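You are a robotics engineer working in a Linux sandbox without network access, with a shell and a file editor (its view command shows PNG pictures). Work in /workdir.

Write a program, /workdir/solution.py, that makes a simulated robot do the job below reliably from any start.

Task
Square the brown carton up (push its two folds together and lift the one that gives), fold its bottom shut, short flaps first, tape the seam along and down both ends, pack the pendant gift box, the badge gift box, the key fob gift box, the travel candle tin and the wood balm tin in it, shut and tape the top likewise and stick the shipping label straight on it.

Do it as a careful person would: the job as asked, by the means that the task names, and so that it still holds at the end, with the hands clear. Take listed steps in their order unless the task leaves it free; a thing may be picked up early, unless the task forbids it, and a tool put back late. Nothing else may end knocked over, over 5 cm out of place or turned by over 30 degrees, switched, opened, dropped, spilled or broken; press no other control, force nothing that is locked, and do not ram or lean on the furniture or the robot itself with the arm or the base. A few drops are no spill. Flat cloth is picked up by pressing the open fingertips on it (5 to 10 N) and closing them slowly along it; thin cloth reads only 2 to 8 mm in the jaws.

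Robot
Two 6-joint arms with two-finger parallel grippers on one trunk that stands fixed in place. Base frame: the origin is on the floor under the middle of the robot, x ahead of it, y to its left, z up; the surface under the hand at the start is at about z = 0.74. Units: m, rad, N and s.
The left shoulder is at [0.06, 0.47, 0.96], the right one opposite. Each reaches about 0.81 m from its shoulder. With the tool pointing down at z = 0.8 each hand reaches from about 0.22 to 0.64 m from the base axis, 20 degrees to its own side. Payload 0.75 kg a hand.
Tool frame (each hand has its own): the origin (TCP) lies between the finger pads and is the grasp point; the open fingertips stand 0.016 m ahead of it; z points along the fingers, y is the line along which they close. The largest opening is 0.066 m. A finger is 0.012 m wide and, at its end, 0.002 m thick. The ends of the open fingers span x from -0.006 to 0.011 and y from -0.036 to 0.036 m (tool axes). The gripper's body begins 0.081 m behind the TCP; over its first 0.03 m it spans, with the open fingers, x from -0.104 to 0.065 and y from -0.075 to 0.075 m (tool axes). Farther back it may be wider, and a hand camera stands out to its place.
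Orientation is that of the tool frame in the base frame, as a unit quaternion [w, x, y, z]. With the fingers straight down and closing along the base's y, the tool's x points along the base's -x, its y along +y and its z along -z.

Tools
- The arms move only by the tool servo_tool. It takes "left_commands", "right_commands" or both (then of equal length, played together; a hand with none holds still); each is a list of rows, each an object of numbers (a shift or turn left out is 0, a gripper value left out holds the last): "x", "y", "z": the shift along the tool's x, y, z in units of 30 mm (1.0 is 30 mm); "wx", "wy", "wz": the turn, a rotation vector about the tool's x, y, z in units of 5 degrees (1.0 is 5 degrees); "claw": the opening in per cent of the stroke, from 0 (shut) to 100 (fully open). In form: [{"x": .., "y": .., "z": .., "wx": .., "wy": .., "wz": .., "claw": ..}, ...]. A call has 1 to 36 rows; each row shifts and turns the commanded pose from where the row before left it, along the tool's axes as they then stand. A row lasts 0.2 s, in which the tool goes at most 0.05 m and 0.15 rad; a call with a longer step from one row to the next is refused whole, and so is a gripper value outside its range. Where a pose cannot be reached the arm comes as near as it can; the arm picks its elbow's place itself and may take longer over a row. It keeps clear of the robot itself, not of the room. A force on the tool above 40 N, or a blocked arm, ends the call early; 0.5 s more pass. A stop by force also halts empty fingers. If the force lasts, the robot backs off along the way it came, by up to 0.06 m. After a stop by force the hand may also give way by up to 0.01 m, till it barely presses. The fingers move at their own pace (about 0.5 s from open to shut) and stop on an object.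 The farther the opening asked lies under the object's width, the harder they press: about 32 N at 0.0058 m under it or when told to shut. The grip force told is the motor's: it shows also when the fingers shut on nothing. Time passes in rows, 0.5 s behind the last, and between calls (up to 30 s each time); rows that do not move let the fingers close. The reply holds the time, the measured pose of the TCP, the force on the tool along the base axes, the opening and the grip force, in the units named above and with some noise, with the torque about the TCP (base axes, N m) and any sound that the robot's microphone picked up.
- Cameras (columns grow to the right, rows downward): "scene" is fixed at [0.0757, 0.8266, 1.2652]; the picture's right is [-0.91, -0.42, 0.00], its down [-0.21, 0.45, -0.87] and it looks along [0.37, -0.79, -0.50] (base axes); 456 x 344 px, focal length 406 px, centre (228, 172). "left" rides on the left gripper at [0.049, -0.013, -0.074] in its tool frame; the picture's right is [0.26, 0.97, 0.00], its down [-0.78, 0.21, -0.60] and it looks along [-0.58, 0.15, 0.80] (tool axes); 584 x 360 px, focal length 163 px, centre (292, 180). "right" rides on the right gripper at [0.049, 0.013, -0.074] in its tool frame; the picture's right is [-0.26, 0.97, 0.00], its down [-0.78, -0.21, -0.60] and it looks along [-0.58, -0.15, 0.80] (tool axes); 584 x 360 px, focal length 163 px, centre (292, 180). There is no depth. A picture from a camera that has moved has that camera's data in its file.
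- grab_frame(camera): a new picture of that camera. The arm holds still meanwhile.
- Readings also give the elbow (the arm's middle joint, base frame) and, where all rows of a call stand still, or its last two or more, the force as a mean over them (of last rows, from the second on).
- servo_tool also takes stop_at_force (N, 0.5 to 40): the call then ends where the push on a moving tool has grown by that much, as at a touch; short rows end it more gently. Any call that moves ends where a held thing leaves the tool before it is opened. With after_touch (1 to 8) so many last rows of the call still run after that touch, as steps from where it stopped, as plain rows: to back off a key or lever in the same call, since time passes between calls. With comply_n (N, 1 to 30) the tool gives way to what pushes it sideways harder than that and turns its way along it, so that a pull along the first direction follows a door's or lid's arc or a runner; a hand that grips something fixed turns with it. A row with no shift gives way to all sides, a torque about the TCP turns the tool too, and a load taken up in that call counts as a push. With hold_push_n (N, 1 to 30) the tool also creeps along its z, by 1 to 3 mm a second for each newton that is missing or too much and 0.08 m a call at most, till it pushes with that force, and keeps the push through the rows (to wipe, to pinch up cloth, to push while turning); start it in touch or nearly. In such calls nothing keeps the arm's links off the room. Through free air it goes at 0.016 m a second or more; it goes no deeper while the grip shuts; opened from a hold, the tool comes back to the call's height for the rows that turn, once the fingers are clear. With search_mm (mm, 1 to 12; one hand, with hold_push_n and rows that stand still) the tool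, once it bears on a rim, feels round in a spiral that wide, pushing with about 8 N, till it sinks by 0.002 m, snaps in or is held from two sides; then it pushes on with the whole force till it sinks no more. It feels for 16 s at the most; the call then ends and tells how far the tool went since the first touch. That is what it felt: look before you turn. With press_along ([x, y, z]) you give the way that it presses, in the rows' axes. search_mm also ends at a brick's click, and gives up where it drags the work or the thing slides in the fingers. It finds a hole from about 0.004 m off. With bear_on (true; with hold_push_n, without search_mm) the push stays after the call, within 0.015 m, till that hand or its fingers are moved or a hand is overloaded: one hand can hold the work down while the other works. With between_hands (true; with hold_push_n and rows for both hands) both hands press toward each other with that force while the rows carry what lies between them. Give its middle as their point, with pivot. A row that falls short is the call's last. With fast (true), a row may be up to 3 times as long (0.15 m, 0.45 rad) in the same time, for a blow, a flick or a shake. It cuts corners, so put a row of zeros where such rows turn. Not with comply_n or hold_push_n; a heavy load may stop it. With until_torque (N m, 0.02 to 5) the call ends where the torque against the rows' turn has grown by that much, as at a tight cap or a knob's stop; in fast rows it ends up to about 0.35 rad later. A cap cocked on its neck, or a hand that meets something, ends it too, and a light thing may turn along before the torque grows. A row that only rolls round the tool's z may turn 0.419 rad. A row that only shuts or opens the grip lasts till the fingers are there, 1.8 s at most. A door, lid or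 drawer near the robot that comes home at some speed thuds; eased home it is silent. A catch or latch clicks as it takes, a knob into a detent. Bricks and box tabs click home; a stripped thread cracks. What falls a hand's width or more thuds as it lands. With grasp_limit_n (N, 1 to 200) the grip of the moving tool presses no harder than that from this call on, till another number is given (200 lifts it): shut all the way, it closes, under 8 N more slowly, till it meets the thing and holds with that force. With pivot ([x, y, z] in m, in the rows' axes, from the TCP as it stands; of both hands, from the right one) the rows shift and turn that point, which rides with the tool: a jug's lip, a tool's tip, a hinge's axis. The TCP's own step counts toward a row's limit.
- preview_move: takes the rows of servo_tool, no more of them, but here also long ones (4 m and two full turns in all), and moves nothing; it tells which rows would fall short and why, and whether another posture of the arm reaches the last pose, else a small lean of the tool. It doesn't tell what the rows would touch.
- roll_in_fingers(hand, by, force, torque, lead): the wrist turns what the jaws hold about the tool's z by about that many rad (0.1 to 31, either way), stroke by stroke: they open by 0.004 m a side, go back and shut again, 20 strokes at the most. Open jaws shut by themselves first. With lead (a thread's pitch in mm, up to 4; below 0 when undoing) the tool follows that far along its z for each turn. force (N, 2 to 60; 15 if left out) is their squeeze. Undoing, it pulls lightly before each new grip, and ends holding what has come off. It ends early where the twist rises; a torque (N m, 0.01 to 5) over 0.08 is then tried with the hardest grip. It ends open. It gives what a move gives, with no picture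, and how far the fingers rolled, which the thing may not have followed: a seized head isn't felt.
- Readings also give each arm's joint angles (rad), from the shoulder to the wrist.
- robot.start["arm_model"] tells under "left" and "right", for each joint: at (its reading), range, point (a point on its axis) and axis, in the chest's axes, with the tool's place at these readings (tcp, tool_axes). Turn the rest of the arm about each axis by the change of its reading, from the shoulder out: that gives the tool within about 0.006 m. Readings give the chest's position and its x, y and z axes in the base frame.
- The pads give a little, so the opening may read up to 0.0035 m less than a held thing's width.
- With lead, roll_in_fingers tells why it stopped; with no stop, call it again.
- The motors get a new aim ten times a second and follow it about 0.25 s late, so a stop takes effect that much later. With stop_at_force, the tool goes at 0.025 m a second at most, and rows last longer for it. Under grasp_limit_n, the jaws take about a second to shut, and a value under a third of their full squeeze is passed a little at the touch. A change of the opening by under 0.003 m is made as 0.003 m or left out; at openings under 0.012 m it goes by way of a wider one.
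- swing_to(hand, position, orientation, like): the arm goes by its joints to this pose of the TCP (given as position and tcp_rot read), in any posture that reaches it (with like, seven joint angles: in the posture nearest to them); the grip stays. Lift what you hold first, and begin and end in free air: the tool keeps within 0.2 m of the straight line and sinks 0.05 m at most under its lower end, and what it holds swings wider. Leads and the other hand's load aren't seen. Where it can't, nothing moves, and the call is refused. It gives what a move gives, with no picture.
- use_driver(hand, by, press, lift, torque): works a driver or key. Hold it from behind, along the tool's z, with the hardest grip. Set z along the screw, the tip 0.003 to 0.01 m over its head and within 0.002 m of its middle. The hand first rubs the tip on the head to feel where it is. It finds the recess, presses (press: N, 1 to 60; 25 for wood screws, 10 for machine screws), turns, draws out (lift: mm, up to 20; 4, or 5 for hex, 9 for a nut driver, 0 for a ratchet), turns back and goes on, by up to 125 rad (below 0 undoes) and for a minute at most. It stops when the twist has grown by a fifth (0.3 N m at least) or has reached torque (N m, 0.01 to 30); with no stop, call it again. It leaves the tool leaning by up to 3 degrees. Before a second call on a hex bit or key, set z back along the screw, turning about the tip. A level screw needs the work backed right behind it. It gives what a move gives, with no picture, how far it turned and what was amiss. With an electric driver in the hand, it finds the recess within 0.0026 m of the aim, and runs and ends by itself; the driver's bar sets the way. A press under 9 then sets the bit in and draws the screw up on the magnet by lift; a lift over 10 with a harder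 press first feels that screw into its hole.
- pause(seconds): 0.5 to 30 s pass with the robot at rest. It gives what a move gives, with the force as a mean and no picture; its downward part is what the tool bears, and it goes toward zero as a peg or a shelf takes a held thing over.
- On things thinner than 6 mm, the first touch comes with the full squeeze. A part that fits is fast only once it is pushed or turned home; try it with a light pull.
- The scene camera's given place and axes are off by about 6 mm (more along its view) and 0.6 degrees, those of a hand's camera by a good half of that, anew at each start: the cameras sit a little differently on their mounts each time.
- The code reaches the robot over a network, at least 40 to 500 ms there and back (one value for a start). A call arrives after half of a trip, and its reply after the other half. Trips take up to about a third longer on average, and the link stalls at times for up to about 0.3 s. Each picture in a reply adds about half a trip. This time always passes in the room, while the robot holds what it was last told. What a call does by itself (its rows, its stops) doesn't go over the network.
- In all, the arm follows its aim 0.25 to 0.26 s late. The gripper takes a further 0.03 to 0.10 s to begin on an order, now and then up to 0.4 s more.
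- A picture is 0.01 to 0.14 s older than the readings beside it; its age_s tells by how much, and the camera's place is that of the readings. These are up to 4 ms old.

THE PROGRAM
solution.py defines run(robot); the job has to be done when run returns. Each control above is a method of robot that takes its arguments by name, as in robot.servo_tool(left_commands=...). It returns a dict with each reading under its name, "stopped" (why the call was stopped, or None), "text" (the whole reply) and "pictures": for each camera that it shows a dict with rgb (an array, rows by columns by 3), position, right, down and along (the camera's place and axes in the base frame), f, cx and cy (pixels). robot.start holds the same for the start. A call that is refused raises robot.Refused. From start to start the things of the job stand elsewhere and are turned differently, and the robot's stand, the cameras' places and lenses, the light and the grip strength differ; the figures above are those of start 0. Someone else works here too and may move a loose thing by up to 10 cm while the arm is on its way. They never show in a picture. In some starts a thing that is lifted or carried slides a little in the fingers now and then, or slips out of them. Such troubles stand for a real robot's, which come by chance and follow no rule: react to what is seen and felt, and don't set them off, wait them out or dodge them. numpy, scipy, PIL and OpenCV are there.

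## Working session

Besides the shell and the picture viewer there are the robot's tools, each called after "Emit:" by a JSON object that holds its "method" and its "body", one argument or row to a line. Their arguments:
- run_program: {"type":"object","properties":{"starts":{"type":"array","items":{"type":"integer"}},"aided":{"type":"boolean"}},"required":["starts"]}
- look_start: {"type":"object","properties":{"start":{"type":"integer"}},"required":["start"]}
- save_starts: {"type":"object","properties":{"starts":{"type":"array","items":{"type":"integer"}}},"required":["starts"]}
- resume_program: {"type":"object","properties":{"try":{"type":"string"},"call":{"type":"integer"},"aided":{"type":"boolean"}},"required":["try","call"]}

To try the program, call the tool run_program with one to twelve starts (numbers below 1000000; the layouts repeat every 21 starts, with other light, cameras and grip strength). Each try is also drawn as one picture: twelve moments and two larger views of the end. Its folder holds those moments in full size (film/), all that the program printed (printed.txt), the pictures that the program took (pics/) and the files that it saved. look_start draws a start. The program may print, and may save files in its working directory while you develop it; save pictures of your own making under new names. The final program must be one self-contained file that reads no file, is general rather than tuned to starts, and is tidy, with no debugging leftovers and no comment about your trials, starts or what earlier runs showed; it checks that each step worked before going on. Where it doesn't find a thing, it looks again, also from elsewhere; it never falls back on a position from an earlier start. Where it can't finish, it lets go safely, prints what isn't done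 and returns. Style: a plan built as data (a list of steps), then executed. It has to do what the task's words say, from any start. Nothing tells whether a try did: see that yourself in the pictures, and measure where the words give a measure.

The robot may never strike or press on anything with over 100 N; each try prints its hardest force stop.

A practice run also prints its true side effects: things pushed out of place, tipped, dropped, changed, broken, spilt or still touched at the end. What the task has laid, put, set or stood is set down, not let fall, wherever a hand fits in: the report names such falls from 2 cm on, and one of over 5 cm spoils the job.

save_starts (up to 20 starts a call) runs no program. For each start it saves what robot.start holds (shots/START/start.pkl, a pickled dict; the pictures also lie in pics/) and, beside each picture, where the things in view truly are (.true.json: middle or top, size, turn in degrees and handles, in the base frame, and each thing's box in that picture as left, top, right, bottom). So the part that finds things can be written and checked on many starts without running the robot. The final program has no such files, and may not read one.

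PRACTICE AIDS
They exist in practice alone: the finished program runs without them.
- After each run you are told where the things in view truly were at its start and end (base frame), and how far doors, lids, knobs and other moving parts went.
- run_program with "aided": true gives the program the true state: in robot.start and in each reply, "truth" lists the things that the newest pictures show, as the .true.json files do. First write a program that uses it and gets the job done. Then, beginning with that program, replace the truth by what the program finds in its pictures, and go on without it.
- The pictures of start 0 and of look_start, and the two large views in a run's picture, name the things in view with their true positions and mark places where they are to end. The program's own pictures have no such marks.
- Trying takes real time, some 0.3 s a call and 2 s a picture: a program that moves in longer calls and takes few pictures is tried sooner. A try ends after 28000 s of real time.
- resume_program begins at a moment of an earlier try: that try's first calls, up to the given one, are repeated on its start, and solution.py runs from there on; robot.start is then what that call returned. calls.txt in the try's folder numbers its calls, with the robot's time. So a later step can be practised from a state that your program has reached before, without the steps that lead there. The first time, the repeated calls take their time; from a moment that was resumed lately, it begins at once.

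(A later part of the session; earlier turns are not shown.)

```bash
cd /workdir; cat w/src/1_geometry.py w/src/2_vision.py w/src/3_things.py
```

```text
"""Set a flat carton up, pack five things in it, tape it shut and label it.

The job is the list PLAN at the end of this file. Lengths are in m, forces in N, poses are
4 x 4 matrices in the base frame, and angles are in degrees except for joint angles.
"""
from dataclasses import dataclass, field, replace

import cv2
import numpy as np
from numpy.linalg import inv, norm
from scipy.spatial.transform import Rotation

X, Y, Z = np.eye(3)
HANDS = ("left", "right")
SIDE = {"left": 1, "right": -1}
TABLE = 0.74


class Trouble(Exception):
    """A step did not come out as it should."""


class Blocked(Trouble):
    """A move was stopped on its way."""


# ---------------------------------------------------------------- geometry

def vec(*values):
    return np.array(values, float)


def unit(v):
    return v / norm(v)


def sin(angle):
    return np.sin(np.radians(angle))


def cos(angle):
    return np.cos(np.radians(angle))


def wrap(angle, period=360):
    return (angle + period / 2) % period - period / 2


def heading(v):
    return np.degrees(np.arctan2(v[1], v[0]))


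def shift(*p):
    T = np.eye(4)
    T[:3, 3] = p if len(p) == 3 else p[0]
    return T


def spin(w):
    """The turn by a rotation vector (rad)."""
    T = np.eye(4)
    T[:3, :3] = cv2.Rodrigues(np.asarray(w, float))[0]
    return T


def turn(axis, angle):
    return spin(axis * np.radians(angle))


def turn_about(point, axis, angle):
    return shift(point) @ turn(axis, angle) @ shift(-point)


def axes(x, y, z):
    T = np.eye(4)
    T[:3, :3] = np.column_stack([x, y, z])
    return T


def pointing(z, x):
    """Axes with this z, and with their x as near as can be to this x."""
    z = unit(z)
    x = unit(x - z * (x @ z))
    return axes(x, np.cross(z, x), z)


def place(T):
    return T[:3, 3].copy()


def attitude(T):
    return shift(-place(T)) @ T


def apply(T, points):
    return points @ T[:3, :3].T + T[:3, 3]


def along(T, v):
    return T[:3, :3] @ v


def rotvec(T):
    return Rotation.from_matrix(T[:3, :3]).as_rotvec()


def nudge(x):
    """The pose made of a shift and a rotation vector."""
    return shift(x[:3]) @ spin(x[3:6])


def slide(T, x):
    """T shifted on the table by x[0] and x[1] and turned by x[2] about its own middle."""
    return shift(x[0], x[1], 0) @ turn_about(place(T), Z, x[2]) @ T


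def blend(A, B, t):
    return shift((1 - t) * place(A) + t * place(B)) @ attitude(A) @ spin(t * rotvec(inv(A) @ B))


def apart(A, B):
    """Distance (m) and angle (rad) between two poses."""
    return norm(place(A) - place(B)), norm(rotvec(inv(A) @ B))


DOWN = axes(-X, Y, -Z)


# ---------------------------------------------------------------- kinematics

SHOULDER = {"left": vec(0.06, 0.47, 0.96), "right": vec(0.06, -0.47, 0.96)}
JOINT_SIGN = {"left": vec(-1, 1, 1, -1, 1, -1), "right": np.ones(6)}
JOINT_LOW = vec(-3.054, -1.815, 0.035, -3.054, -1.833, -3.054)
JOINT_HIGH = vec(3.054, 1.222, 3.107, 3.054, 2.199, 3.054)
UPPER_ARM, FOREARM, HAND = vec(0.06, 0, 0.3), 0.3, 0.2
FLANGE = axes(-Z, Y, X)


def chain(hand, q):
    """The tool's pose, and a point on each joint's axis with that axis."""
    T, points, lines = shift(SHOULDER[hand]), [], []
    links = (0 * X, UPPER_ARM, X * FOREARM, 0 * X, 0 * X, X * HAND)
    angles = q * JOINT_SIGN[hand] - vec(0, 0, np.pi / 2, 0, 0, 0)
    for axis, angle, link, sign in zip((Z, Y, Y, X, Y, X), angles, links, JOINT_SIGN[hand]):
        points.append(T[:3, 3])
        lines.append(along(T, axis) * sign)
        T = T @ spin(axis * angle) @ shift(link)
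    return T @ FLANGE, np.array(points), np.array(lines)


def forward(hand, q):
    return chain(hand, q)[0]


def inverse(hand, T, near):
    """The joint angles for a tool pose, with the wrist bent the same way as in `near`."""
    wrist = apply(T, -Z * HAND) - SHOULDER[hand]
    upper, lean = norm(UPPER_ARM), np.arctan2(UPPER_ARM[0], UPPER_ARM[2])
    bend = np.arccos(np.clip((wrist @ wrist - upper**2 - FOREARM**2) / (2 * upper * FOREARM), -1, 0.97))
    dip = np.arctan2(-wrist[2], norm(wrist[:2]))
    pitch = dip - np.arctan2(FOREARM * np.sin(bend), upper + FOREARM * np.cos(bend))
    yaw = np.arctan2(wrist[1], wrist[0])
    M = inv(spin(Z * yaw) @ spin(Y * (pitch + bend))) @ T @ inv(FLANGE)
    s = 1 if near[4] > 0 else -1
    return JOINT_SIGN[hand] * vec(
        yaw, pitch + np.pi / 2 - lean, bend + lean, np.arctan2(s * M[1, 0], -s * M[2, 0]),
        s * np.arccos(np.clip(M[0, 0], -1, 1)), np.arctan2(s * M[0, 1], s * M[0, 2]))


def torques(hand, q, point, force):
    """The joint torques that a force at a point of the tool frame makes."""
    T, points, lines = chain(hand, q)
    return np.cross(lines, apply(T, point) - points) @ force


# ---------------------------------------------------------------- vision

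def ramp(a, low, high):
    return np.clip((a - low) / (high - low), 0, 1)


# How much a pixel looks like each material, from u = log(red / green), v = log(green / blue)
# and its brightness, all taken against the table's colour.
COLOURS = {
    "card": lambda u, v, b: ramp(0.62 * u + 0.78 * v, 0.09, 0.19) * ramp(v - 0.55 * u, -0.02, 0.04),
    "dark": lambda u, v, b: ramp(-b, -0.62, -0.3),
}


class View:
    """A picture with its camera's pose (x right, y down, z along the view)."""

    def __init__(self, picture, white=None):
        self.rgb = picture["rgb"]
        self.height, self.width = self.rgb.shape[:2]
        self.told = shift(picture["position"]) @ axes(picture["right"], picture["down"], picture["along"])
        self.pose = self.told
        self.focal = picture["f"]
        self.centre = vec(picture["cx"], picture["cy"]) - 0.5
        logs = np.log(cv2.GaussianBlur(self.rgb.astype(np.float32), (0, 0), 0.7) + 6)
        self.white = self.table_colour(logs) if white is None else white
        logs -= self.white
        self.u, self.v = logs[..., 0] - logs[..., 1], logs[..., 1] - logs[..., 2]
        self.bright = np.exp(logs.max(2))
        self.maps = {}

    def table_colour(self, logs):
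        spots = self.on_plane(self.pixels(), TABLE)
        logs = logs[(abs(spots[..., 0] - 0.465) < 0.195) & (abs(spots[..., 1]) < 0.45)]
        logs = logs[logs.mean(1) > np.log(70)]
        logs = logs[logs.sum(1) >= np.percentile(logs.sum(1), 55)]
        hues = logs[:, :2] - logs[:, 1:]
        mode = np.median(hues, 0)
        for _ in range(5):
            near = norm(hues - mode, axis=1) < 0.05
            mode = hues[near].mean(0)
        return np.median(logs[near], 0)

    def pixels(self):
        return np.dstack(np.meshgrid(np.arange(self.width), np.arange(self.height))).astype(float)

    def on_plane(self, pixels, z):
        rays = np.concatenate([(pixels - self.centre) / self.focal, np.ones(pixels.shape[:-1] + (1,))], -1)
        rays = rays @ self.pose[:3, :3].T
        return place(self.pose) + rays * ((z - self.pose[2, 3]) / np.minimum(rays[..., 2:], -1e-6))

    def local(self, points):
        return (points - self.pose[:3, 3]) @ self.pose[:3, :3]

    def pixel(self, local):
        return self.centre + self.focal * local[..., :2] / np.maximum(local[..., 2:], 1e-3)

    def colour(self, name):
        """A map from 0 to 1; not a number where the robot hides the view."""
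        if name not in self.maps:
            likeness = COLOURS[name](self.u, self.v, self.bright)
            if name != "dark":
                likeness = np.where(self.bright < 0.385, np.nan, likeness)
            self.maps[name] = likeness.astype(np.float32)
        return self.maps[name]


def sample(image, pixels):
    pixels = np.clip(pixels, -9, 9999).astype(np.float32)
    return cv2.remap(image, pixels, None, cv2.INTER_LINEAR, borderMode=cv2.BORDER_CONSTANT, borderValue=np.nan)


CUBE = np.array([[x, y, z] for x in (-0.5, 0.5) for y in (-0.5, 0.5) for z in (-0.5, 0.5)])
CUBE_EDGES = [(i, i | bit) for i in range(8) for bit in (1, 2, 4) if not i & bit]


def block(xs, ys, zs):
    return np.array([[x, y, z] for x in xs for y in ys for z in zs], float)


class Shape:
    """Convex parts of one colour, with points spread along their edges."""

    def __init__(self, colour, parts, step=0.006):
        self.colour = colour
        self.corners = np.vstack([corners for corners, _ in parts])
        spots, first = [], 0
        for number, (corners, edges) in enumerate(parts):
            for i, j in edges:
                n = max(1, int(norm(corners[i] - corners[j]) / step))
                spots += [(first + i, first + j, number, (k + 0.5) / n) for k in range(n)]
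            first += len(corners)
        spots = np.array(spots)
        self.i, self.j, self.part = spots[:, :3].astype(int).T
        self.t = spots[:, 3:]
        self.owner = np.concatenate([[n] * len(corners) for n, (corners, _) in enumerate(parts)])

    def points(self, corners, which=slice(None)):
        return corners[self.i[which]] * (1 - self.t[which]) + corners[self.j[which]] * self.t[which]

    def draw(self, view, corners):
        mask, points = np.zeros((view.height, view.width), np.uint8), self.points(corners)
        for n in range(self.owner[-1] + 1):
            part = np.vstack([points[self.part == n], corners[self.owner == n]])
            part = part[part[:, 2] > 0.015]
            if len(part) > 2:
                cv2.fillConvexPoly(mask, cv2.convexHull(np.round(view.pixel(part) * 8).astype(np.int32)), 1, shift=3)
        return mask.astype(np.float32)


@dataclass
class Sighting:
    """A shape in a view; corners(x) gives its corners in the camera's frame for the unknowns x."""
    view: View
    shape: Shape
    corners: callable

    def match(self, x, reach):
        """Look for the colour's edge within `reach` pixels of each point of the outline."""
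        view, shape, corners = self.view, self.shape, self.corners(x)
        points = shape.points(corners)
        pixels = view.pixel(points)
        run = view.pixel(points + (corners[shape.j] - corners[shape.i]) * 1e-3) - pixels
        normals = np.c_[run[:, 1], -run[:, 0]] / (norm(run, axis=1)[:, None] + 1e-12)
        sides = sample(shape.draw(view, corners), np.stack([pixels + 1.6 * normals, pixels - 1.6 * normals], 1))
        which = np.where((points[:, 2] > 0.03) & (abs(sides[:, 0] - sides[:, 1]) > 0.6))[0]
        self.which, self.normals, self.edge, self.visible = which, normals[which], pixels[which], 0
        if not len(which):
            return
        normals = normals[which] * np.sign(sides[which, 1] - sides[which, 0])[:, None]
        steps = np.arange(-reach - 4, reach + 5)
        profile = sample(view.colour(shape.colour), pixels[which, None] + normals[:, None] * steps[:, None])
        windows = np.lib.stride_tricks.sliding_window_view(profile, 9, 1)
        drop = np.nan_to_num(windows @ vec(1, 1, 1, 1, 0, -1, -1, -1, -1) / 4, nan=-1)
        best, rows = (drop - 0.25 * abs(steps[4:-4]) / reach).argmax(1), np.arange(len(which))
        w, found = windows[rows, best], drop[rows, best] > 0.45
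        fine = (w[:, 1:8].sum(1) - 3.5 * (w[:, 0] + w[:, 8])) / np.maximum(w[:, 0] - w[:, 8], 0.3)
        self.which, self.normals = which[found], normals[found]
        self.edge = (pixels[which] + normals * (best - reach + fine)[:, None])[found]
        self.visible = int((~np.isnan(windows[:, reach]).any(1)).sum())

    def misses(self, x):
        pixels = self.view.pixel(self.shape.points(self.corners(x), self.which))
        return ((pixels - self.edge) * self.normals).sum(1)


@dataclass
class Fit:
    x: np.ndarray
    spread: np.ndarray
    hits: int
    share: float


def fit(sightings, spread, reaches=(24, 24, 16, 10, 6, 4, 4), x=None):
    """The unknowns that lay the outlines on the pictures' edges; each is 0 give or take its spread."""
    spread = np.asarray(spread, float)
    x = np.zeros(len(spread)) if x is None else x

    def misses(x):
        return np.concatenate([s.misses(x) for s in sightings])

    for reach in reaches:
        for s in sightings:
            s.match(x, reach)
        r, width = misses(x), max(reach / 4, 1.2)
        slopes = np.column_stack([(misses(x + 1e-3 * step) - r) / 1e-3 for step in np.diag(spread)])
        for _ in range(3):
            weighted = slopes.T / (2 * width * (1 + (r / width) ** 2)) ** 2
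            normal = weighted @ slopes + np.eye(len(x))
            x = x - spread * np.linalg.solve(normal, weighted @ r + x / spread)
            r = misses(x)
    hits = int((abs(r) < 2).sum())
    return Fit(x, spread * np.sqrt(np.diag(inv(normal))), hits, hits / max(sum(s.visible for s in sightings), 1))


def fit_world(views, shape, corners, spread, **options):
    """As fit, for one shape whose corners(x) are given in the base frame."""
    return fit([Sighting(v, shape, lambda x, v=v: v.local(corners(x))) for v in views], spread, **options)


# ---------------------------------------------------------------- the things

# The carton's frame lies in its middle: x along the seam, y across it, z from bottom to top.
LENGTH, WIDTH, HEIGHT, BOARD, FLAP = 0.22, 0.15, 0.101, 0.0035, 0.075
LYING = axes(Y, Z, X)


@dataclass
class Carton:
    pose: np.ndarray
    squared: float = 2
    flaps: dict = field(default_factory=dict)

    def boards(self):
        """Corners of the walls and flaps; flaps maps (end, wall) to the angle it is folded in by."""
        rise = WIDTH * vec(-cos(self.squared), sin(self.squared), 0)
        ring = [vec(-LENGTH / 2, -WIDTH / 2, 0), vec(LENGTH / 2, -WIDTH / 2, 0)]
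        ring += [ring[1] + rise, ring[0] + rise]
        boards = []
        for wall in range(4):
            a, b = ring[wall], ring[(wall + 1) % 4]
            half, short = norm(b - a) / 2, wall % 2
            T = self.pose @ shift((a + b) / 2) @ turn(Z, heading(b - a))
            thick = (-BOARD / 2, BOARD / 2) if short else (-BOARD + 0.0005, 0.0005)
            hinge, inset = (0.0475, 0.004) if short else (0.051, 0.0035)
            boards.append(apply(T, block((-half, half), thick, (-HEIGHT / 2, HEIGHT / 2))))
            for end in (-1, 1):
                F = T @ shift(0, sum(thick) / 2, end * hinge) @ turn(X, -end * self.flaps.get((end, wall), 0))
                boards.append(apply(F, block((inset - half, half - inset), (-BOARD / 2, BOARD / 2), (0, end * FLAP))))
        return boards

    def corners(self):
        return np.vstack(self.boards())


CARTON = Shape("card", [(board, CUBE_EDGES) for board in Carton(np.eye(4)).boards()])
FLAT_MIDDLE = shift(-WIDTH / 2, -WIDTH / 2 - 0.003, 0)


def flat_carton(x, y, yaw):
    """The flat carton with the middle of its outline at x, y."""
    return Carton(shift(x, y, TABLE) @ turn(Z, yaw) @ LYING @ inv(FLAT_MIDDLE))


def fingertip(side):
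    tip = block((-0.002, 0.0083), side * vec(0.0334, 0.0337), (0.0158,))
    root = block((-0.0073, 0.0143), side * vec(0.0336, 0.047), (-0.014,))
    return np.vstack([tip, root]), [(0, 1), (0, 2), (1, 3), (2, 3), (0, 4), (1, 5), (2, 6), (3, 7)]


OPEN_FINGERS = Shape("dark", [fingertip(1), fingertip(-1)], step=0.002)
```

```bash
cd /workdir; cat w/src/4_calibration.py w/src/5_motion.py
```

```text
# ---------------------------------------------------------------- calibration

@dataclass
class Calibration:
    """What the joint readings and the cameras' told poses are off by."""
    offset: dict = field(default_factory=lambda: {hand: np.zeros(6) for hand in HANDS})
    mount: dict = field(default_factory=lambda: {name: np.eye(4) for name in HANDS + ("scene",)})

    SPREAD = 2 * ([0.03, 0.01, 0.01, 0.07, 0.03, 0.07] + [0.004] * 3 + [0.005] * 3) + [0.008] * 3 + [0.01] * 3

    @classmethod
    def of(cls, x):
        return cls({"left": x[:6], "right": x[12:18]},
                   {"left": nudge(x[6:12]), "right": nudge(x[18:24]), "scene": nudge(x[24:30])})

    def tool(self, view):
        return forward(view.camera, view.joints + self.offset[view.camera])

    def in_tool(self, view):
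        return view.in_tool @ self.mount[view.camera]

    def pose(self, view):
        if view.camera == "scene":
            return view.told @ self.mount["scene"]
        return self.tool(view) @ self.in_tool(view)


def find_flat_carton(views):
    """A rough pose of the flat carton: the rectangle that covers the most card on the table."""
    cell = 0.005
    xs, ys = np.arange(0.1, 0.8, cell), np.arange(-0.45, 0.5, cell)
    ground = np.dstack([*np.meshgrid(xs, ys, indexing="ij"), np.full((len(xs), len(ys)), TABLE + 0.01)])
    votes = np.zeros(ground.shape[:2], np.float32)
    for view in views:
        local = view.local(ground)
        votes += np.nan_to_num(sample(view.colour("card"), view.pixel(local)) - 0.5) * (local[..., 2] > 0.05)
    patch = np.dstack(np.meshgrid(*[np.arange(-50, 51) * cell] * 2, [0], indexing="ij")).reshape(101, 101, 3)
    best = (0, None)
    for yaw in range(-75, 76, 3):
        inside = (abs(apply(turn(Z, -yaw), patch)[..., :2]) < (HEIGHT / 2 + FLAP, (LENGTH + WIDTH) / 2)).all(2)
        score = cv2.filter2D(votes, -1, inside.astype(np.float32), borderType=cv2.BORDER_CONSTANT) / inside.sum()
        i, j = np.unravel_index(score.argmax(), score.shape)
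        if score[i, j] > best[0]:
            best = (score[i, j], flat_carton(xs[i], ys[j], yaw))
    if best[0] < 0.1 * len(views):
        raise Trouble("the flat carton is not in sight")
    return best[1]


def calibrate(views):
    """Fit the arms' and cameras' errors to pictures of the flat carton and the open fingers."""
    carton = find_flat_carton(views)
    corners = apply(inv(carton.pose), carton.corners())
    cache = {}

    def state(x):
        if x.tobytes() not in cache:
            cache.clear()
            cache[x.tobytes()] = Calibration.of(x), apply(slide(carton.pose, x[30:]), corners)
        return cache[x.tobytes()]

    def carton_in(view):
        return Sighting(view, CARTON, lambda x: apply(inv(state(x)[0].pose(view)), state(x)[1]))

    def fingers_in(view):
        return Sighting(view, OPEN_FINGERS, lambda x: apply(inv(state(x)[0].in_tool(view)), OPEN_FINGERS.corners))

    sightings = [carton_in(v) for v in views] + [fingers_in(v) for v in views if v.camera != "scene"]
    result = fit(sightings, Calibration.SPREAD + [0.03, 0.03, 6], reaches=(40, 40, 30, 20, 12, 8, 5, 4, 4))
    if result.share < 0.75:
        raise Trouble("the pictures of the flat carton do not agree")
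    return Calibration.of(result.x), replace(carton, pose=slide(carton.pose, result.x[30:]))


# ---------------------------------------------------------------- motion

STIFFNESS = vec(75, 250, 220, 75, 150, 13)            # N m / rad
FRICTION = vec(1.8, 13.0, 8.0, 4.0, 4.0, 3.8) / 1000  # rad that a joint trails its command
SAG = vec(0, 0.045, 0.016, 0.113, 0.13, 0)            # rad / m of the hand's lever
TIP = vec(0.003, 0, 0.016)
FINGER = 0.033


@dataclass
class Goal:
    """A true pose of the tool, and the force that it is to push with at a point of the tool."""
    pose: np.ndarray
    push: np.ndarray = field(default_factory=lambda: np.zeros(3))
    at: np.ndarray = field(default_factory=TIP.copy)

    def moved(self, T):
        return replace(self, pose=T @ self.pose, push=along(T, self.push))

    def toward(self, other, t):
        pose = blend(self.pose @ shift(other.at), other.pose @ shift(other.at), t) @ shift(-other.at)
        return Goal(pose, (1 - t) * self.push + t * other.push, other.at)


def tip(point, way, push=0 * Z, at=TIP):
    """The goal that brings the fingertips (or the tool's point `at`) to a point."""
    return Goal(shift(point) @ attitude(way) @ shift(-at), np.array(push, float), at)


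class Arm:
    """Turns true joint angles into commands that allow for offsets, friction, sag and loads."""

    def __init__(self, hand, read):
        self.hand = hand
        self.offset = np.zeros(6)
        self.weight, self.weight_at = 0, np.zeros(3)
        self.anchor(read, forward(hand, read))
        self.adrift = True

    def anchor(self, read, sent):
        self.q = self.strained = read + self.offset
        self.goal = Goal(forward(self.hand, self.q))
        self.sent = sent
        self.slack, self.trim = np.zeros(6), np.zeros(6)

    def solve(self, pose, near=None):
        q = inverse(self.hand, pose, self.q if near is None else near)
        read = q - self.offset
        if apart(forward(self.hand, q), pose)[0] > 0.004 or (read < JOINT_LOW).any() or (read > JOINT_HIGH).any():
            raise Trouble(f"the {self.hand} arm cannot reach {place(pose).round(2)}")
        return q

    def command(self, q, goal):
        load = torques(self.hand, q, goal.at, goal.push) + torques(self.hand, q, self.weight_at, Z * self.weight)
        strained = q + self.trim + load / STIFFNESS
        self.slack = np.clip(self.slack + (strained - self.strained) / 0.0015, -1, 1)
        self.q, self.goal, self.strained = q, goal, strained
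        lift = SAG * torques(self.hand, q, -Z * 0.12, Z)
        return forward(self.hand, strained - self.offset + self.slack * FRICTION + lift)

    def row(self, pose):
        step, self.sent = inv(self.sent) @ pose, pose
        values = np.r_[place(step) / 0.03, np.degrees(rotvec(step)) / 5]
        return dict(zip(("x", "y", "z", "wx", "wy", "wz"), values.tolist()))


class Rig:
    """The robot's arms, cameras and microphone."""

    def __init__(self, robot):
        self.robot, self.reading, self.sounds = robot, robot.start, []
        self.calibration = Calibration()
        self.arms = {hand: Arm(hand, self.read(hand)) for hand in HANDS}
        self.whites = {name: View(picture).white for name, picture in robot.start["pictures"].items()}

    def call(self, tool, **arguments):
        reply = getattr(self.robot, tool)(**arguments)
        self.sounds += [line for line in reply["text"].splitlines() if line.startswith("heard")]
        if "left_position" in reply:
            self.reading = reply
        return reply

    def read(self, hand):
        return np.delete(self.reading[hand + "_joint angles"], 2)

    def joints(self, hand):
        return self.read(hand) + self.arms[hand].offset

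    def tool(self, hand):
        return forward(hand, self.joints(hand))

    def goal(self, hand):
        return self.arms[hand].goal

    def gap(self, hand):
        return self.reading[hand + "_finger_gap"]

    def adopt(self, calibration):
        self.calibration = calibration
        for hand, arm in self.arms.items():
            change, arm.offset = calibration.offset[hand] - arm.offset, calibration.offset[hand]
            arm.q, arm.strained = arm.q + change, arm.strained + change
            arm.goal = Goal(forward(hand, arm.q))

    def look(self, camera):
        view = View(self.call("grab_frame", camera=camera)["pictures"][camera], self.whites[camera])
        view.camera = camera
        if camera in HANDS:
            view.joints = self.read(camera)
            view.in_tool = inv(forward(camera, view.joints)) @ view.told
        view.pose = self.calibration.pose(view)
        return view

    def play(self, tracks, claw=None, **options):
        """Play, for each hand, a list of (joint angles, goal); the lists are equally long."""
        poses = {hand: [self.arms[hand].command(*step) for step in track] for hand, track in tracks.items()}
        rows = {hand: [] for hand in tracks}
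        for step in zip(*poses.values()):
            ends = {hand: (self.arms[hand].sent, pose) for hand, pose in zip(poses, step)}
            parts = int(max(max(np.divide(apart(*pair), (0.045, 0.14))) for pair in ends.values())) + 1
            for hand, pair in ends.items():
                rows[hand] += [self.arms[hand].row(blend(*pair, (k + 1) / parts)) for k in range(parts)]
        for hand in rows:
            opening = claw.get(hand) if isinstance(claw, dict) else claw
            if opening is not None:
                rows[hand][0]["claw"] = float(opening)
        for first in range(0, max(map(len, rows.values())), 36):
            commands = {hand + "_commands": rows[hand][first:first + 36] for hand in rows}
            why = self.call("servo_tool", **commands, **options)["stopped"]
            if why:
                for hand in rows:
                    self.arms[hand].anchor(self.read(hand), forward(hand, self.read(hand)))
                    self.arms[hand].adrift = True
                raise Blocked(why)

    def move(self, *stages, step=0.02, swivel=0.08, **options):
        """Go in straight lines through stages, each of them a goal for one hand or both."""
        tracks = {hand: [(self.arms[hand].q, self.goal(hand))] for hand in stages[0]}
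        for stage in stages:
            n = int(max(max(np.divide(apart(tracks[h][-1][1].pose, stage[h].pose), (step, swivel))) for h in tracks)) + 1
            for hand, track in tracks.items():
                q, start = track[-1]
                for k in range(n):
                    goal = start.toward(stage[hand], (k + 1) / n)
                    track.append((self.arms[hand].solve(goal.pose, q), goal))
        self.play({hand: track[1:] for hand, track in tracks.items()}, **options)

    def travel(self, *stages, step=0.035, swivel=0.12, **options):
        """Go through free air by the joints; a stage gives each hand a goal or joint angles."""
        tracks = {hand: [self.arms[hand].q] for hand in stages[0]}
        for stage in stages:
            ends, n = {}, 1
            for hand, track in tracks.items():
                end = stage[hand]
                ends[hand] = self.arms[hand].solve(end.pose, track[-1]) if isinstance(end, Goal) else np.array(end)
                poses = [forward(hand, q) for q in np.linspace(track[-1], ends[hand], 11)]
                n = max(n, 1 + int(10 * max(max(np.divide(apart(*p), (step, swivel))) for p in zip(poses, poses[1:]))))
            for hand, track in tracks.items():
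                track += list(np.linspace(track[-1], ends[hand], n + 1)[1:])
        for hand in tracks:
            self.arms[hand].trim = np.zeros(6)
        self.play({h: [(q, Goal(forward(h, q))) for q in track[1:]] for h, track in tracks.items()}, **options)

    def swing(self, hand, q):
        """A joint move by the robot itself: it can flip the wrist, and it sets the command anew."""
        arm = self.arms[hand]
        sent = forward(hand, q - arm.offset)
        why = self.call("swing_to", hand=hand, position=place(sent).tolist(),
                        orientation=np.roll(Rotation.from_matrix(sent[:3, :3]).as_quat(), 1).tolist(),
                        like=np.insert(q - arm.offset, 2, 0).tolist())["stopped"]
        arm.anchor(self.read(hand), forward(hand, self.read(hand)) if why else sent)
        arm.adrift = bool(why)
        if why:
            raise Blocked(why)

    def hold(self, *hands, **options):
        self.play({hand: [(self.arms[hand].q, self.goal(hand))] for hand in hands}, **options)

    def grip(self, hand, opening, limit=200):
        self.hold(hand, claw=opening, grasp_limit_n=limit)

    def miss(self, hand):
        """How far the point that the goal is about lies from where it should."""
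        goal = self.goal(hand)
        return apply(self.tool(hand), goal.at) - apply(goal.pose, goal.at)

    def settle(self, *hands, within=0.0012):
        """Take out what friction has left, in free air."""
        for _ in range(3):
            astray = [hand for hand in hands if norm(self.miss(hand)) > within]
            if not astray:
                return
            for hand in astray:
                self.arms[hand].trim += 0.7 * (self.arms[hand].q - self.joints(hand))
            self.hold(*astray)

    def nudge(self, step=0.02, claw=None, **shifts):
        """Shift hands from their goals, and end their push."""
        self.move({h: Goal(shift(d) @ self.goal(h).pose) for h, d in shifts.items()}, step=step, claw=claw)
```

```bash
cd /workdir; cat w/src/6_setup.py w/src/9_plan.py w/dev.py w/mk.py w/dry.py w/lib.py w/v.py
```

```text
# ---------------------------------------------------------------- setting the carton up

REST = (0.18, -0.26, 2.05, 0.0, 1.35, 0.18)
SURVEY = [(0.64, 0.0, 2.15, 0.9, 0.55, -0.2), (0.99, 0.45, 1.38, -0.3, 1.1, -2.0), (0.4, 0.5, 1.44, 0.75, 1.45, -0.4),
          (0.46, 0.6, 1.3, 0.84, 1.16, 1.65), (1.15, 0.5, 1.26, -0.37, 1.12, 1.2), (0.9, 0.45, 1.45, 0.05, 0.6, 1.2)]
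FLAT_PLACE = (0.425, 0.03, 0)


class Job:
    """What is known about the work so far."""

    def __init__(self, robot):
        self.rig = Rig(robot)
        self.carton = None


def both(goal_of):
    return {hand: goal_of(SIDE[hand]) for hand in HANDS}


def leaning(side, tilt):
    """The tool pointing down, with its wrist leant out to this side."""
    return turn(X, -side * tilt) @ DOWN


def survey(job):
    rig = job.rig
    for hand in reversed(HANDS):
        rig.swing(hand, vec(*REST))
    for attempt in range(3):
        views = [rig.look("scene")]
        for hand in HANDS:
            for q in SURVEY:
                rig.travel({hand: q}, claw=100)
                views.append(rig.look(hand))
            rig.travel({hand: REST})
        try:
            calibration, job.carton = calibrate(views)
            return rig.adopt(calibration)
        except Trouble:
            if attempt == 2:
                raise


def track(job, cameras, squared=0, spread=(0.02, 0.02, 6), least=0.7):
    """Bring the carton's place on the table, and if asked its walls' angle, up to date."""
    views, carton = [job.rig.look(camera) for camera in cameras], job.carton

    def guess(x):
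        return replace(carton, pose=slide(carton.pose, x), squared=carton.squared + x[3])

    result = fit_world(views, CARTON, lambda x: guess(x).corners(), spread + (squared + 1e-6,))
    print('      track', result.x * vec(1e3, 1e3, 1, 1), result.spread * vec(1e3, 1e3, 1, 1), result.hits, '%.2f' % result.share)
    if result.share < least or result.hits < 60:
        return False
    job.carton = guess(result.x)
    return True


def refind_flat(job):
    rig = job.rig
    views = [rig.look(camera) for camera in HANDS + ("scene",)]
    for carton in (job.carton, find_flat_carton(views)):
        corners = apply(inv(carton.pose), carton.corners())
        result = fit_world(views, CARTON, lambda x: apply(slide(carton.pose, x), corners), (0.03, 0.03, 8))
        if result.share > 0.75 and result.hits > 100:
            job.carton = replace(carton, pose=slide(carton.pose, result.x))
            return
    raise Trouble("the flat carton is lost from sight")


def straighten(job):
    """Drag the flat carton under two fingertips to the middle of the free room."""
    rig, wanted = job.rig, flat_carton(*FLAT_PLACE).pose

    def fingers(pose, height, force=0):
        on_table = pose @ FLAT_MIDDLE @ inv(LYING)
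        return both(lambda s: tip(vec(0, s * 0.11, height), leaning(s, 20), -Z * force).moved(on_table))

    for _ in range(4):
        rig.travel(both(lambda s: tip(vec(0.38, 0.03 + s * 0.15, 0.93), leaning(s, 20))), claw=0)
        refind_flat(job)
        pose = job.carton.pose
        distance, angle = apart(pose, wanted)
        if distance < 0.012 and angle < 0.05:
            return
        rig.move(fingers(pose, 0.03))
        rig.move(fingers(pose, 0.009), fingers(pose, 0.009, 5), step=0.008)
        rig.move(*[fingers(blend(pose, wanted, t), 0.009, 5) for t in np.linspace(0.2, 1, 5)], step=0.01, swivel=0.04)
        rig.move(fingers(wanted, 0.009), fingers(wanted, 0.05), step=0.015)
        job.carton = replace(job.carton, pose=wanted)
    raise Trouble("the flat carton does not follow the fingers")


PAD = vec(TIP[0], -FINGER, TIP[2])
# The walls' angle, the squeeze, the left and right tool's tilt, how far the carton has drifted
# to the right, how far it is tipped up on the left, both hands' lift and the left one's press.
SQUARING = [
    (2, 6, 32, 20, 0, 0, 0, 8), (4, 10, 32, 20, 0, 0, 0, 8), (7, 18, 32, 20, 0, 0, 0, 8),
    (12, 14, 32, 20, 0, 0, 0, 8), (20, 10, 32, 20, 0, 0, 0, 8), (30, 6, 32, 20, 0, 0, 0, 8),
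    (40, 4, 32, 20, 0, 0, 0, 6), (50, 3, 32, 20, 0, 0, 0, 3), (56, 3, 32, 20, 0, 0, 0, 0),
    (60, 3, 32, 20, 0, 0, 0.007, 0), (64, 3, 32, 22, 0.05, 0, 0.007, 0), (68, 3, 36, 25, 0.11, 0, 0.007, 0),
    (80, 3, 44, 35, 0.11, 4, 0.005, 0), (92, 3, 50, 42, 0.11, 10, 0.005, 0), (105, 3, 56, 48, 0.11, 16, 0.005, 0),
    (120, 3, 62, 54, 0.11, 21, 0.005, 0), (137, 4, 68, 58, 0.11, 25, 0.005, 0)]


def square_up(job, extra=0):
    """The left fingertips stop the left fold; a right finger pushes the right fold and lifts it.

    The walls are folded well past square, since they spring back.
    """
    rig = job.rig
    fold = job.carton.pose @ shift(-LENGTH / 2, -WIDTH / 2 - 0.003, 0) @ inv(LYING)

    def hands(angle, squeeze, left_tilt, right_tilt, drift, tipped, lift, press, play=0):
        T = shift(0, -drift, lift) @ turn(X, tipped)
        left = apply(T, vec(0, LENGTH + 0.001 + play, 0))
        right = apply(T, vec(0, -WIDTH * cos(angle) - play, WIDTH * sin(angle) - 0.001 + 0.005 * ramp(angle, 30, 60)))
        inward = unit(left - right)
        return {"left": tip(left, leaning(1, left_tilt), -squeeze * inward - Z * press).moved(fold),
                "right": tip(right, leaning(-1, right_tilt), squeeze * inward, PAD).moved(fold)}

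    rig.travel(hands(2, 0, 32, 20, 0, 0, 0.1, 0, 0.012), claw={"left": 0, "right": 100})
    rig.move(hands(2, 0, 32, 20, 0, 0, 0.012, 0, 0.012))
    rig.settle(*HANDS)
    rig.move(hands(2, 0, 32, 20, 0, 0, 0, 0, 0.006), hands(2, 0, 32, 20, 0, 0, 0, 4), step=0.004)
    def part(*stages):
        rig.move(*[hands(*stage) for stage in stages], step=0.007, swivel=0.05)
        st(job, stages[-1][:2]); truth(job, 'scene')
    part(*SQUARING[:13]); part(*SQUARING[13:15]); part(*SQUARING[15:])
    for force in (0, 9, 16):
        if force:
            part(*SQUARING[13:], (137, force) + SQUARING[-1][2:])
        part(*SQUARING[-2:-4:-1]); part(SQUARING[-4]); part((86, 1, 46, 38, 0.11, 2, 0.002, 0)); part((78, 0, 44, 35, 0.11, 0, 0.001, 0)); part((66, 0, 44, 35, 0.11, 0, 0.001, 0))
    rig.move(hands(66, 0, 44, 35, 0.11, 0, 0.003, 0, 0.015), step=0.008)
    rig.move(hands(66, 0, 44, 35, 0.11, 0, 0.15, 0, 0.04))
    job.carton = Carton(shift(along(fold, -0.11 * Y)) @ job.carton.pose, 88)
    track(job, HANDS + ("scene",), 8, (0.03, 0.03, 8))


# ---------------------------------------------------------------- the plan

PLAN = [
    ("look round and calibrate the arms", survey, ()),
    ("lay the flat carton straight", straighten, ()),
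    ("square the carton up", square_up, ()),
]


def run(robot):
    job = Job(robot)
    for number, (name, action, arguments) in enumerate(PLAN):
        try:
            action(job, *arguments)
        except (Trouble, robot.Refused) as why:
            print(f"Stopped at '{name}': {why}")
            print("Not done:", "; ".join(step[0] for step in PLAN[number:]))
            return
    print("The carton is packed, taped and labelled.")

# ======== development tail
import pickle, base64, zlib, traceback
np.set_printoptions(suppress=True,linewidth=200,precision=1)
class Spy:
    def __init__(s,r,n=0): s.r=r;s.n=n;s.start=r.start;s.Refused=r.Refused;s.T={};s.seen=[];s.log=[]
    def __getattr__(s,k):
        def f(**a):
            s.n+=1
            o=getattr(s.r,k)(**a)
            for l in o['text'].splitlines():
                if l.startswith('heard') and HEAR: print('    #',s.n,l)
                elif 'short' in l or 'meet' in l: print('    #',s.n,'TEXT',l[:200])
            if o.get('stopped'): print('    #',s.n,'STOP',o['stopped'])
            if o.get('truth'): s.seen=o['truth'];s.T.update({t['name']:dict(t,n=s.n) for t in o['truth']})
            return o
        return f
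HEAR=True
_play=Rig.play
def play(self,tracks,claw=None,**o):
    _play(self,tracks,claw,**o)
    for h in tracks:
        a=self.arms[h];self.robot.log.append(dict(n=self.robot.n,h=h,q=a.q,got=self.joints(h),slack=a.slack,trim=a.trim.copy(),push=a.goal.push,w=a.weight,F=self.reading[h+'_wrist_force'],sent=inverse(h,a.sent,a.q)+a.offset))
Rig.play=play
_look=Rig.look
def look(self,c):
    v=_look(self,c);v.n=self.robot.n;VIEWS.append(dict(n=v.n,camera=c,pose=v.pose,white=v.white,focal=v.focal,centre=v.centre,truth=self.robot.seen,tool={h:self.tool(h) for h in HANDS},gap={h:self.gap(h) for h in HANDS},rgb=v.rgb));return v
Rig.look=look;VIEWS=[]
PARTS={'':(0,-.076,0),'back wall':(0,.076,0),'left wall':(.11,0,0),'right wall':(-.11,0,0)}
for e,s_ in(('bottom',-1),('top',1)): PARTS.update({f'front {e} flap':(0,-.076,s_*.051),f'back {e} flap':(0,.076,s_*.051),f'left {e} flap':(.11,0,s_*.047),f'right {e} flap':(-.11,0,s_*.047)})
def st(job,tag=''):
    r=job.rig;print('  ',r.robot.n,tag,*[f"{h[0]} miss {r.miss(h)*1e3} F {np.array(r.reading[h+'_wrist_force'])} g{r.gap(h)*1e3:.0f}" for h in HANDS])
def truth(job,*cams,tag=''):
    r=job.rig;n0=r.robot.n
    for c in cams: r.look(c)
    T={k:t for k,t in r.robot.T.items() if t['n']>(n0 if cams else n0-4)};o=[];P=[];Q=[];wall=None
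    for n,t in T.items():
        k=n[13:]
        if n.startswith('brown carton') and k in PARTS:
            P.append(PARTS[k]);Q.append(t['pivot'] if 'flap' in k else t['centre'])
            if 'flap' in k and abs(t['now'])>1.5: o.append(''.join(w[0] for w in k.split()[:2])+' %.0f'%t['now'])
            if 'wall' in k: wall=t['now'] if 'back' not in k else 180-t['now']
    s=''
    if wall is not None and wall>80 and wall<100 and len(P)>2:
        P,Q=np.array(P),np.array(Q);M=np.eye(4);M[:3,:3]=Rotation.align_vectors(Q-Q.mean(0),P-P.mean(0))[0].as_matrix();M[:3,3]=Q.mean(0)-M[:3,:3]@P.mean(0);job.true=M
        s=f'c {place(M)*1e3} yaw {heading(M[:3,0])-90:.1f}'
        if job.carton: s+=f' est-true {(place(job.carton.pose)-place(M))*1e3} {np.degrees(rotvec(job.carton.pose@inv(M)))}'
    elif 'brown carton' in T:
        t=T['brown carton'];s=f"front {t['centre']} yaw {t['yaw']+90} tilt {t['tilt']}"
        if job.carton: s+=f" est {apply(job.carton.pose,vec(0,-.076,0))*1e3} {heading(job.carton.pose[:3,0])-90:.1f} {job.carton.squared:.0f}"
    print('   >>',r.robot.n,tag,s,'wall',wall,*o)
def checkpoint(job,name):
    r=job.rig;spy=r.robot;r.robot=None;rd=r.reading;r.reading={k:v for k,v in rd.items() if k.startswith(HANDS)}
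    d={k:v for k,v in vars(job).items()}
    pickle.dump((spy.n,pack(d)),open(f'state_{name}.pkl','wb'));r.robot=spy
def pack(o):
    if isinstance(o,dict): return {k:pack(v) for k,v in o.items()}
    if isinstance(o,(list,tuple)): return type(o)(pack(v) for v in o)
    if type(o).__name__ in globals() and hasattr(o,'__dict__') and not isinstance(o,type): return {'__c':type(o).__name__,**pack(vars(o))}
    return o
def unpack(o):
    if isinstance(o,dict):
        d={k:unpack(v) for k,v in o.items() if k!='__c'}
        if '__c' not in o: return d
        x=object.__new__(globals()[o['__c']]);vars(x).update(d);return x
    if isinstance(o,(list,tuple)): return type(o)(unpack(v) for v in o)
    return o
def run(robot):
    if STATE:
        n,d=pickle.loads(zlib.decompress(base64.b64decode(STATE)));job=object.__new__(Job);vars(job).update(FRESH());vars(job).update(unpack(d));job.rig.robot=Spy(robot,n)
    else: job=Job(Spy(robot))
    try:
        for number,(name,action,arguments) in list(enumerate(PLAN))[FIRST:LAST+1]:
            action(job,*arguments);print(f'[{number}] {name}: done, call {job.rig.robot.n}, t {job.rig.reading.get("clock")}');checkpoint(job,number+1)
            if AFTER: truth(job)
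        if 'extra' in globals(): extra(job)
    except Exception as e: print('FAILED at call',job.rig.robot.n,type(e).__name__,e,[f'{f.name}:{f.lineno}' for f in traceback.extract_tb(e.__traceback__)[1:]]);truth(job,'scene')
    pickle.dump(job.rig.robot.log,open('log.pkl','wb'));pickle.dump(VIEWS,open('views.pkl','wb'))
def FRESH(): return {}
AFTER=True
"""mk.py LAST [run state first] < extra"""
import sys,glob,zlib,base64,pickle,os
src=''.join(open(f).read() for f in sorted(glob.glob('/workdir/w/src/*.py')))
if sys.argv[1]=='final': open('/workdir/solution.py','w').write(src);sys.exit()
last=int(sys.argv[1]);state='';first=0
if len(sys.argv)>2:
    d=glob.glob(f'/workdir/runs/{sys.argv[2]}*')[0];b=open(f'{d}/state_{sys.argv[3]}.pkl','rb').read();state=base64.b64encode(zlib.compress(b)).decode()
    first=int(sys.argv[4] if len(sys.argv)>4 else sys.argv[3]) if (len(sys.argv)>4 or sys.argv[3].isdigit()) else 99;print('resume',os.path.basename(d),'call',pickle.loads(b)[0])
extra='' if sys.stdin.isatty() else sys.stdin.read()
s=src+open('/workdir/w/dev.py').read()+f'STATE={state!r};FIRST={first};LAST={last}\n'+extra
compile(s,'s','exec');open('/workdir/solution.py','w').write(s)
"""dry run of solution.py's plan on an ideal robot: checks reach, clearance"""
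import sys,io,contextlib
sys.path.insert(0,'/workdir');sys.path.insert(0,'/workdir/w')
import solution as S,numpy as np
from solution import *
BODY=np.vstack([block((-.002,.008),(-.002,.002),(.016,)),block((-.02,.02),(-.078,.078),(-.071,-.096)),block((.04,.062),(-.03,.03),(-.071,-.091)),block((-.115,0),(-.02,.02),(-.094,-.139)),block((-.03,.03),(-.03,.03),(-.2,))])
LOW=.77
def dry(job,verbose=True):
    rig=job.rig;rig.robot=type('R',(),dict(n=0,log=[],Refused=KeyError,T={}))()
    def play(self,tracks,claw=None,**o):
        out=[]
        for h,t in tracks.items():
            for q,g in t: self.arms[h].command(q,g)
            Q=np.array([q for q,g in t]);B=np.vstack([apply(forward(h,q),BODY[4:]) for q in Q]);r=max(norm(apply(forward(h,q),-Z*.2)-SHOULDER[h]) for q in Q)
            m=min((Q-JOINT_LOW).min(),(JOINT_HIGH-Q).min());slab=B[B[:,0]<.165]
            w=[t_ for t_,c in((f'reach {r:.3f}',r>.56),(f'margin {m:.2f}',m<.15),(f'q5 {abs(Q[:,4]).min():.2f}',abs(Q[:,4]).min()<.2),(f'low {B[:,2].min():.3f}',B[:,2].min()<LOW),('slab %.3f'%slab[:,2].min() if len(slab) else '',len(slab)>0 and slab[:,2].min()<.87),(f'far {B[:,0].max():.2f}',B[:,0].max()>.66)) if c]
            if w: out.append(f"{h} {len(t)} rows to {place(t[-1][1].pose)*1e3} q {Q[-1].round(2).tolist()} "+' '.join(w))
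            self.reading=dict(self.reading);self.reading[h+'_joint angles']=np.insert(Q[-1]-self.arms[h].offset,2,0)
        n=max(len(t) for t in tracks.values());d=min(np.linalg.norm(apply(forward('left',(tracks['left'][k][0] if 'left' in tracks else self.arms['left'].q)),BODY[4:])[:,None]-apply(forward('right',(tracks['right'][k][0] if 'right' in tracks else self.arms['right'].q)),BODY[4:])[None],axis=2).min() for k in range(n))
        if d<.07: out.append(f'hands {d:.3f}')
        if out: print('  line',[f.lineno for f in __import__('traceback').extract_stack() if f.filename.endswith('solution.py')][:-1],*out)
    def swing(self,h,q): self.arms[h].anchor(q-self.arms[h].offset,np.eye(4))
    Rig.play=play;Rig.swing=swing;Rig.look=lambda s,c:None;Rig.call=lambda *a,**k:None
    S.st=S.truth=lambda *a,**k:None;S.track=lambda *a,**k:True
def load(run,state):
    import glob,pickle
    n,d=pickle.load(open(glob.glob(f'/workdir/runs/{run}*')[0]+f'/state_{state}.pkl','rb'));job=object.__new__(Job);vars(job).update(FRESH());vars(job).update(unpack(d));dry(job);return job
import glob,pickle,time,sys,os
for f in sorted(glob.glob('/workdir/w/src/*.py')): exec(compile(open(f).read(),f,'exec'))
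np.set_printoptions(suppress=True,linewidth=200,precision=2)
sys.path.insert(0,'/workdir/w')
from mont import mont
def j6(q): return np.array([q[i] for i in(0,1,3,4,5,6)])
def mkview(pic,cam,white,joints=None):
    v=View(pic,white);v.camera=cam
    if cam!='scene': v.joints=inverse(cam,v.told@inv(MOUNT[cam]),joints) if 0 else joints;v.in_tool=inv(forward(cam,joints))@v.told
    return v
def overlay(v,shape,C,edge=None,scale=1):
    im=cv2.resize(v.rgb[...,::-1],None,fx=scale,fy=scale,interpolation=cv2.INTER_CUBIC)
    P=shape.points(C)
    for p in v.pixel(P[P[:,2]>.015]): cv2.circle(im,tuple(np.clip((p+.5)*scale,-9,9999).astype(int).tolist()),0,(255,0,0))
    if edge is not None:
        for p in edge: cv2.circle(im,tuple(((p+.5)*scale).astype(int).tolist()),1,(0,255,0))
    return im
BODY=np.vstack([block((-.002,.008),(-.035,.035),(.016,)),block((-.02,.02),(-.078,.078),(-.071,-.096)),block((.04,.062),(-.03,.03),(-.071,-.091)),block((-.115,0),(-.02,.02),(-.094,-.139)),block((-.03,.03),(-.03,.03),(-.2,))])
import sys,glob,cv2,os
sys.path.insert(0,'/workdir/w')
from mont import mont
# usage: v.py run cols scale [filter numbers...]
run=sorted(glob.glob('/workdir/runs/*'))[-1] if sys.argv[1]=='-' else glob.glob(f'/workdir/runs/{int(sys.argv[1]):03d}_*')[0]
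fs=[f for f in sorted(glob.glob(run+'/pics/*.png'),key=lambda f:int(os.path.basename(f).split('_')[0])) if not os.path.basename(f).startswith('000')]
sel=sys.argv[4:]
if sel and sel[0] in('left','right','scene'): fs=[f for f in fs if sel[0] in f];sel=sel[1:]
if sel and ':' in sel[0]: fs=eval('fs['+sel[0]+']')
elif sel: fs=[f for f in fs if str(int(os.path.basename(f).split('_')[0])) in sel]
ims=[cv2.imread(f) for f in fs];ims=[i if 'scene' in f else i[::-1,::-1].copy() for i,f in zip(ims,fs)]
mont(ims,'/workdir/w/a.png',int(sys.argv[2]),float(sys.argv[3]),[os.path.basename(f) for f in fs]);print(run,[os.path.basename(f)[:-4] for f in fs])
```

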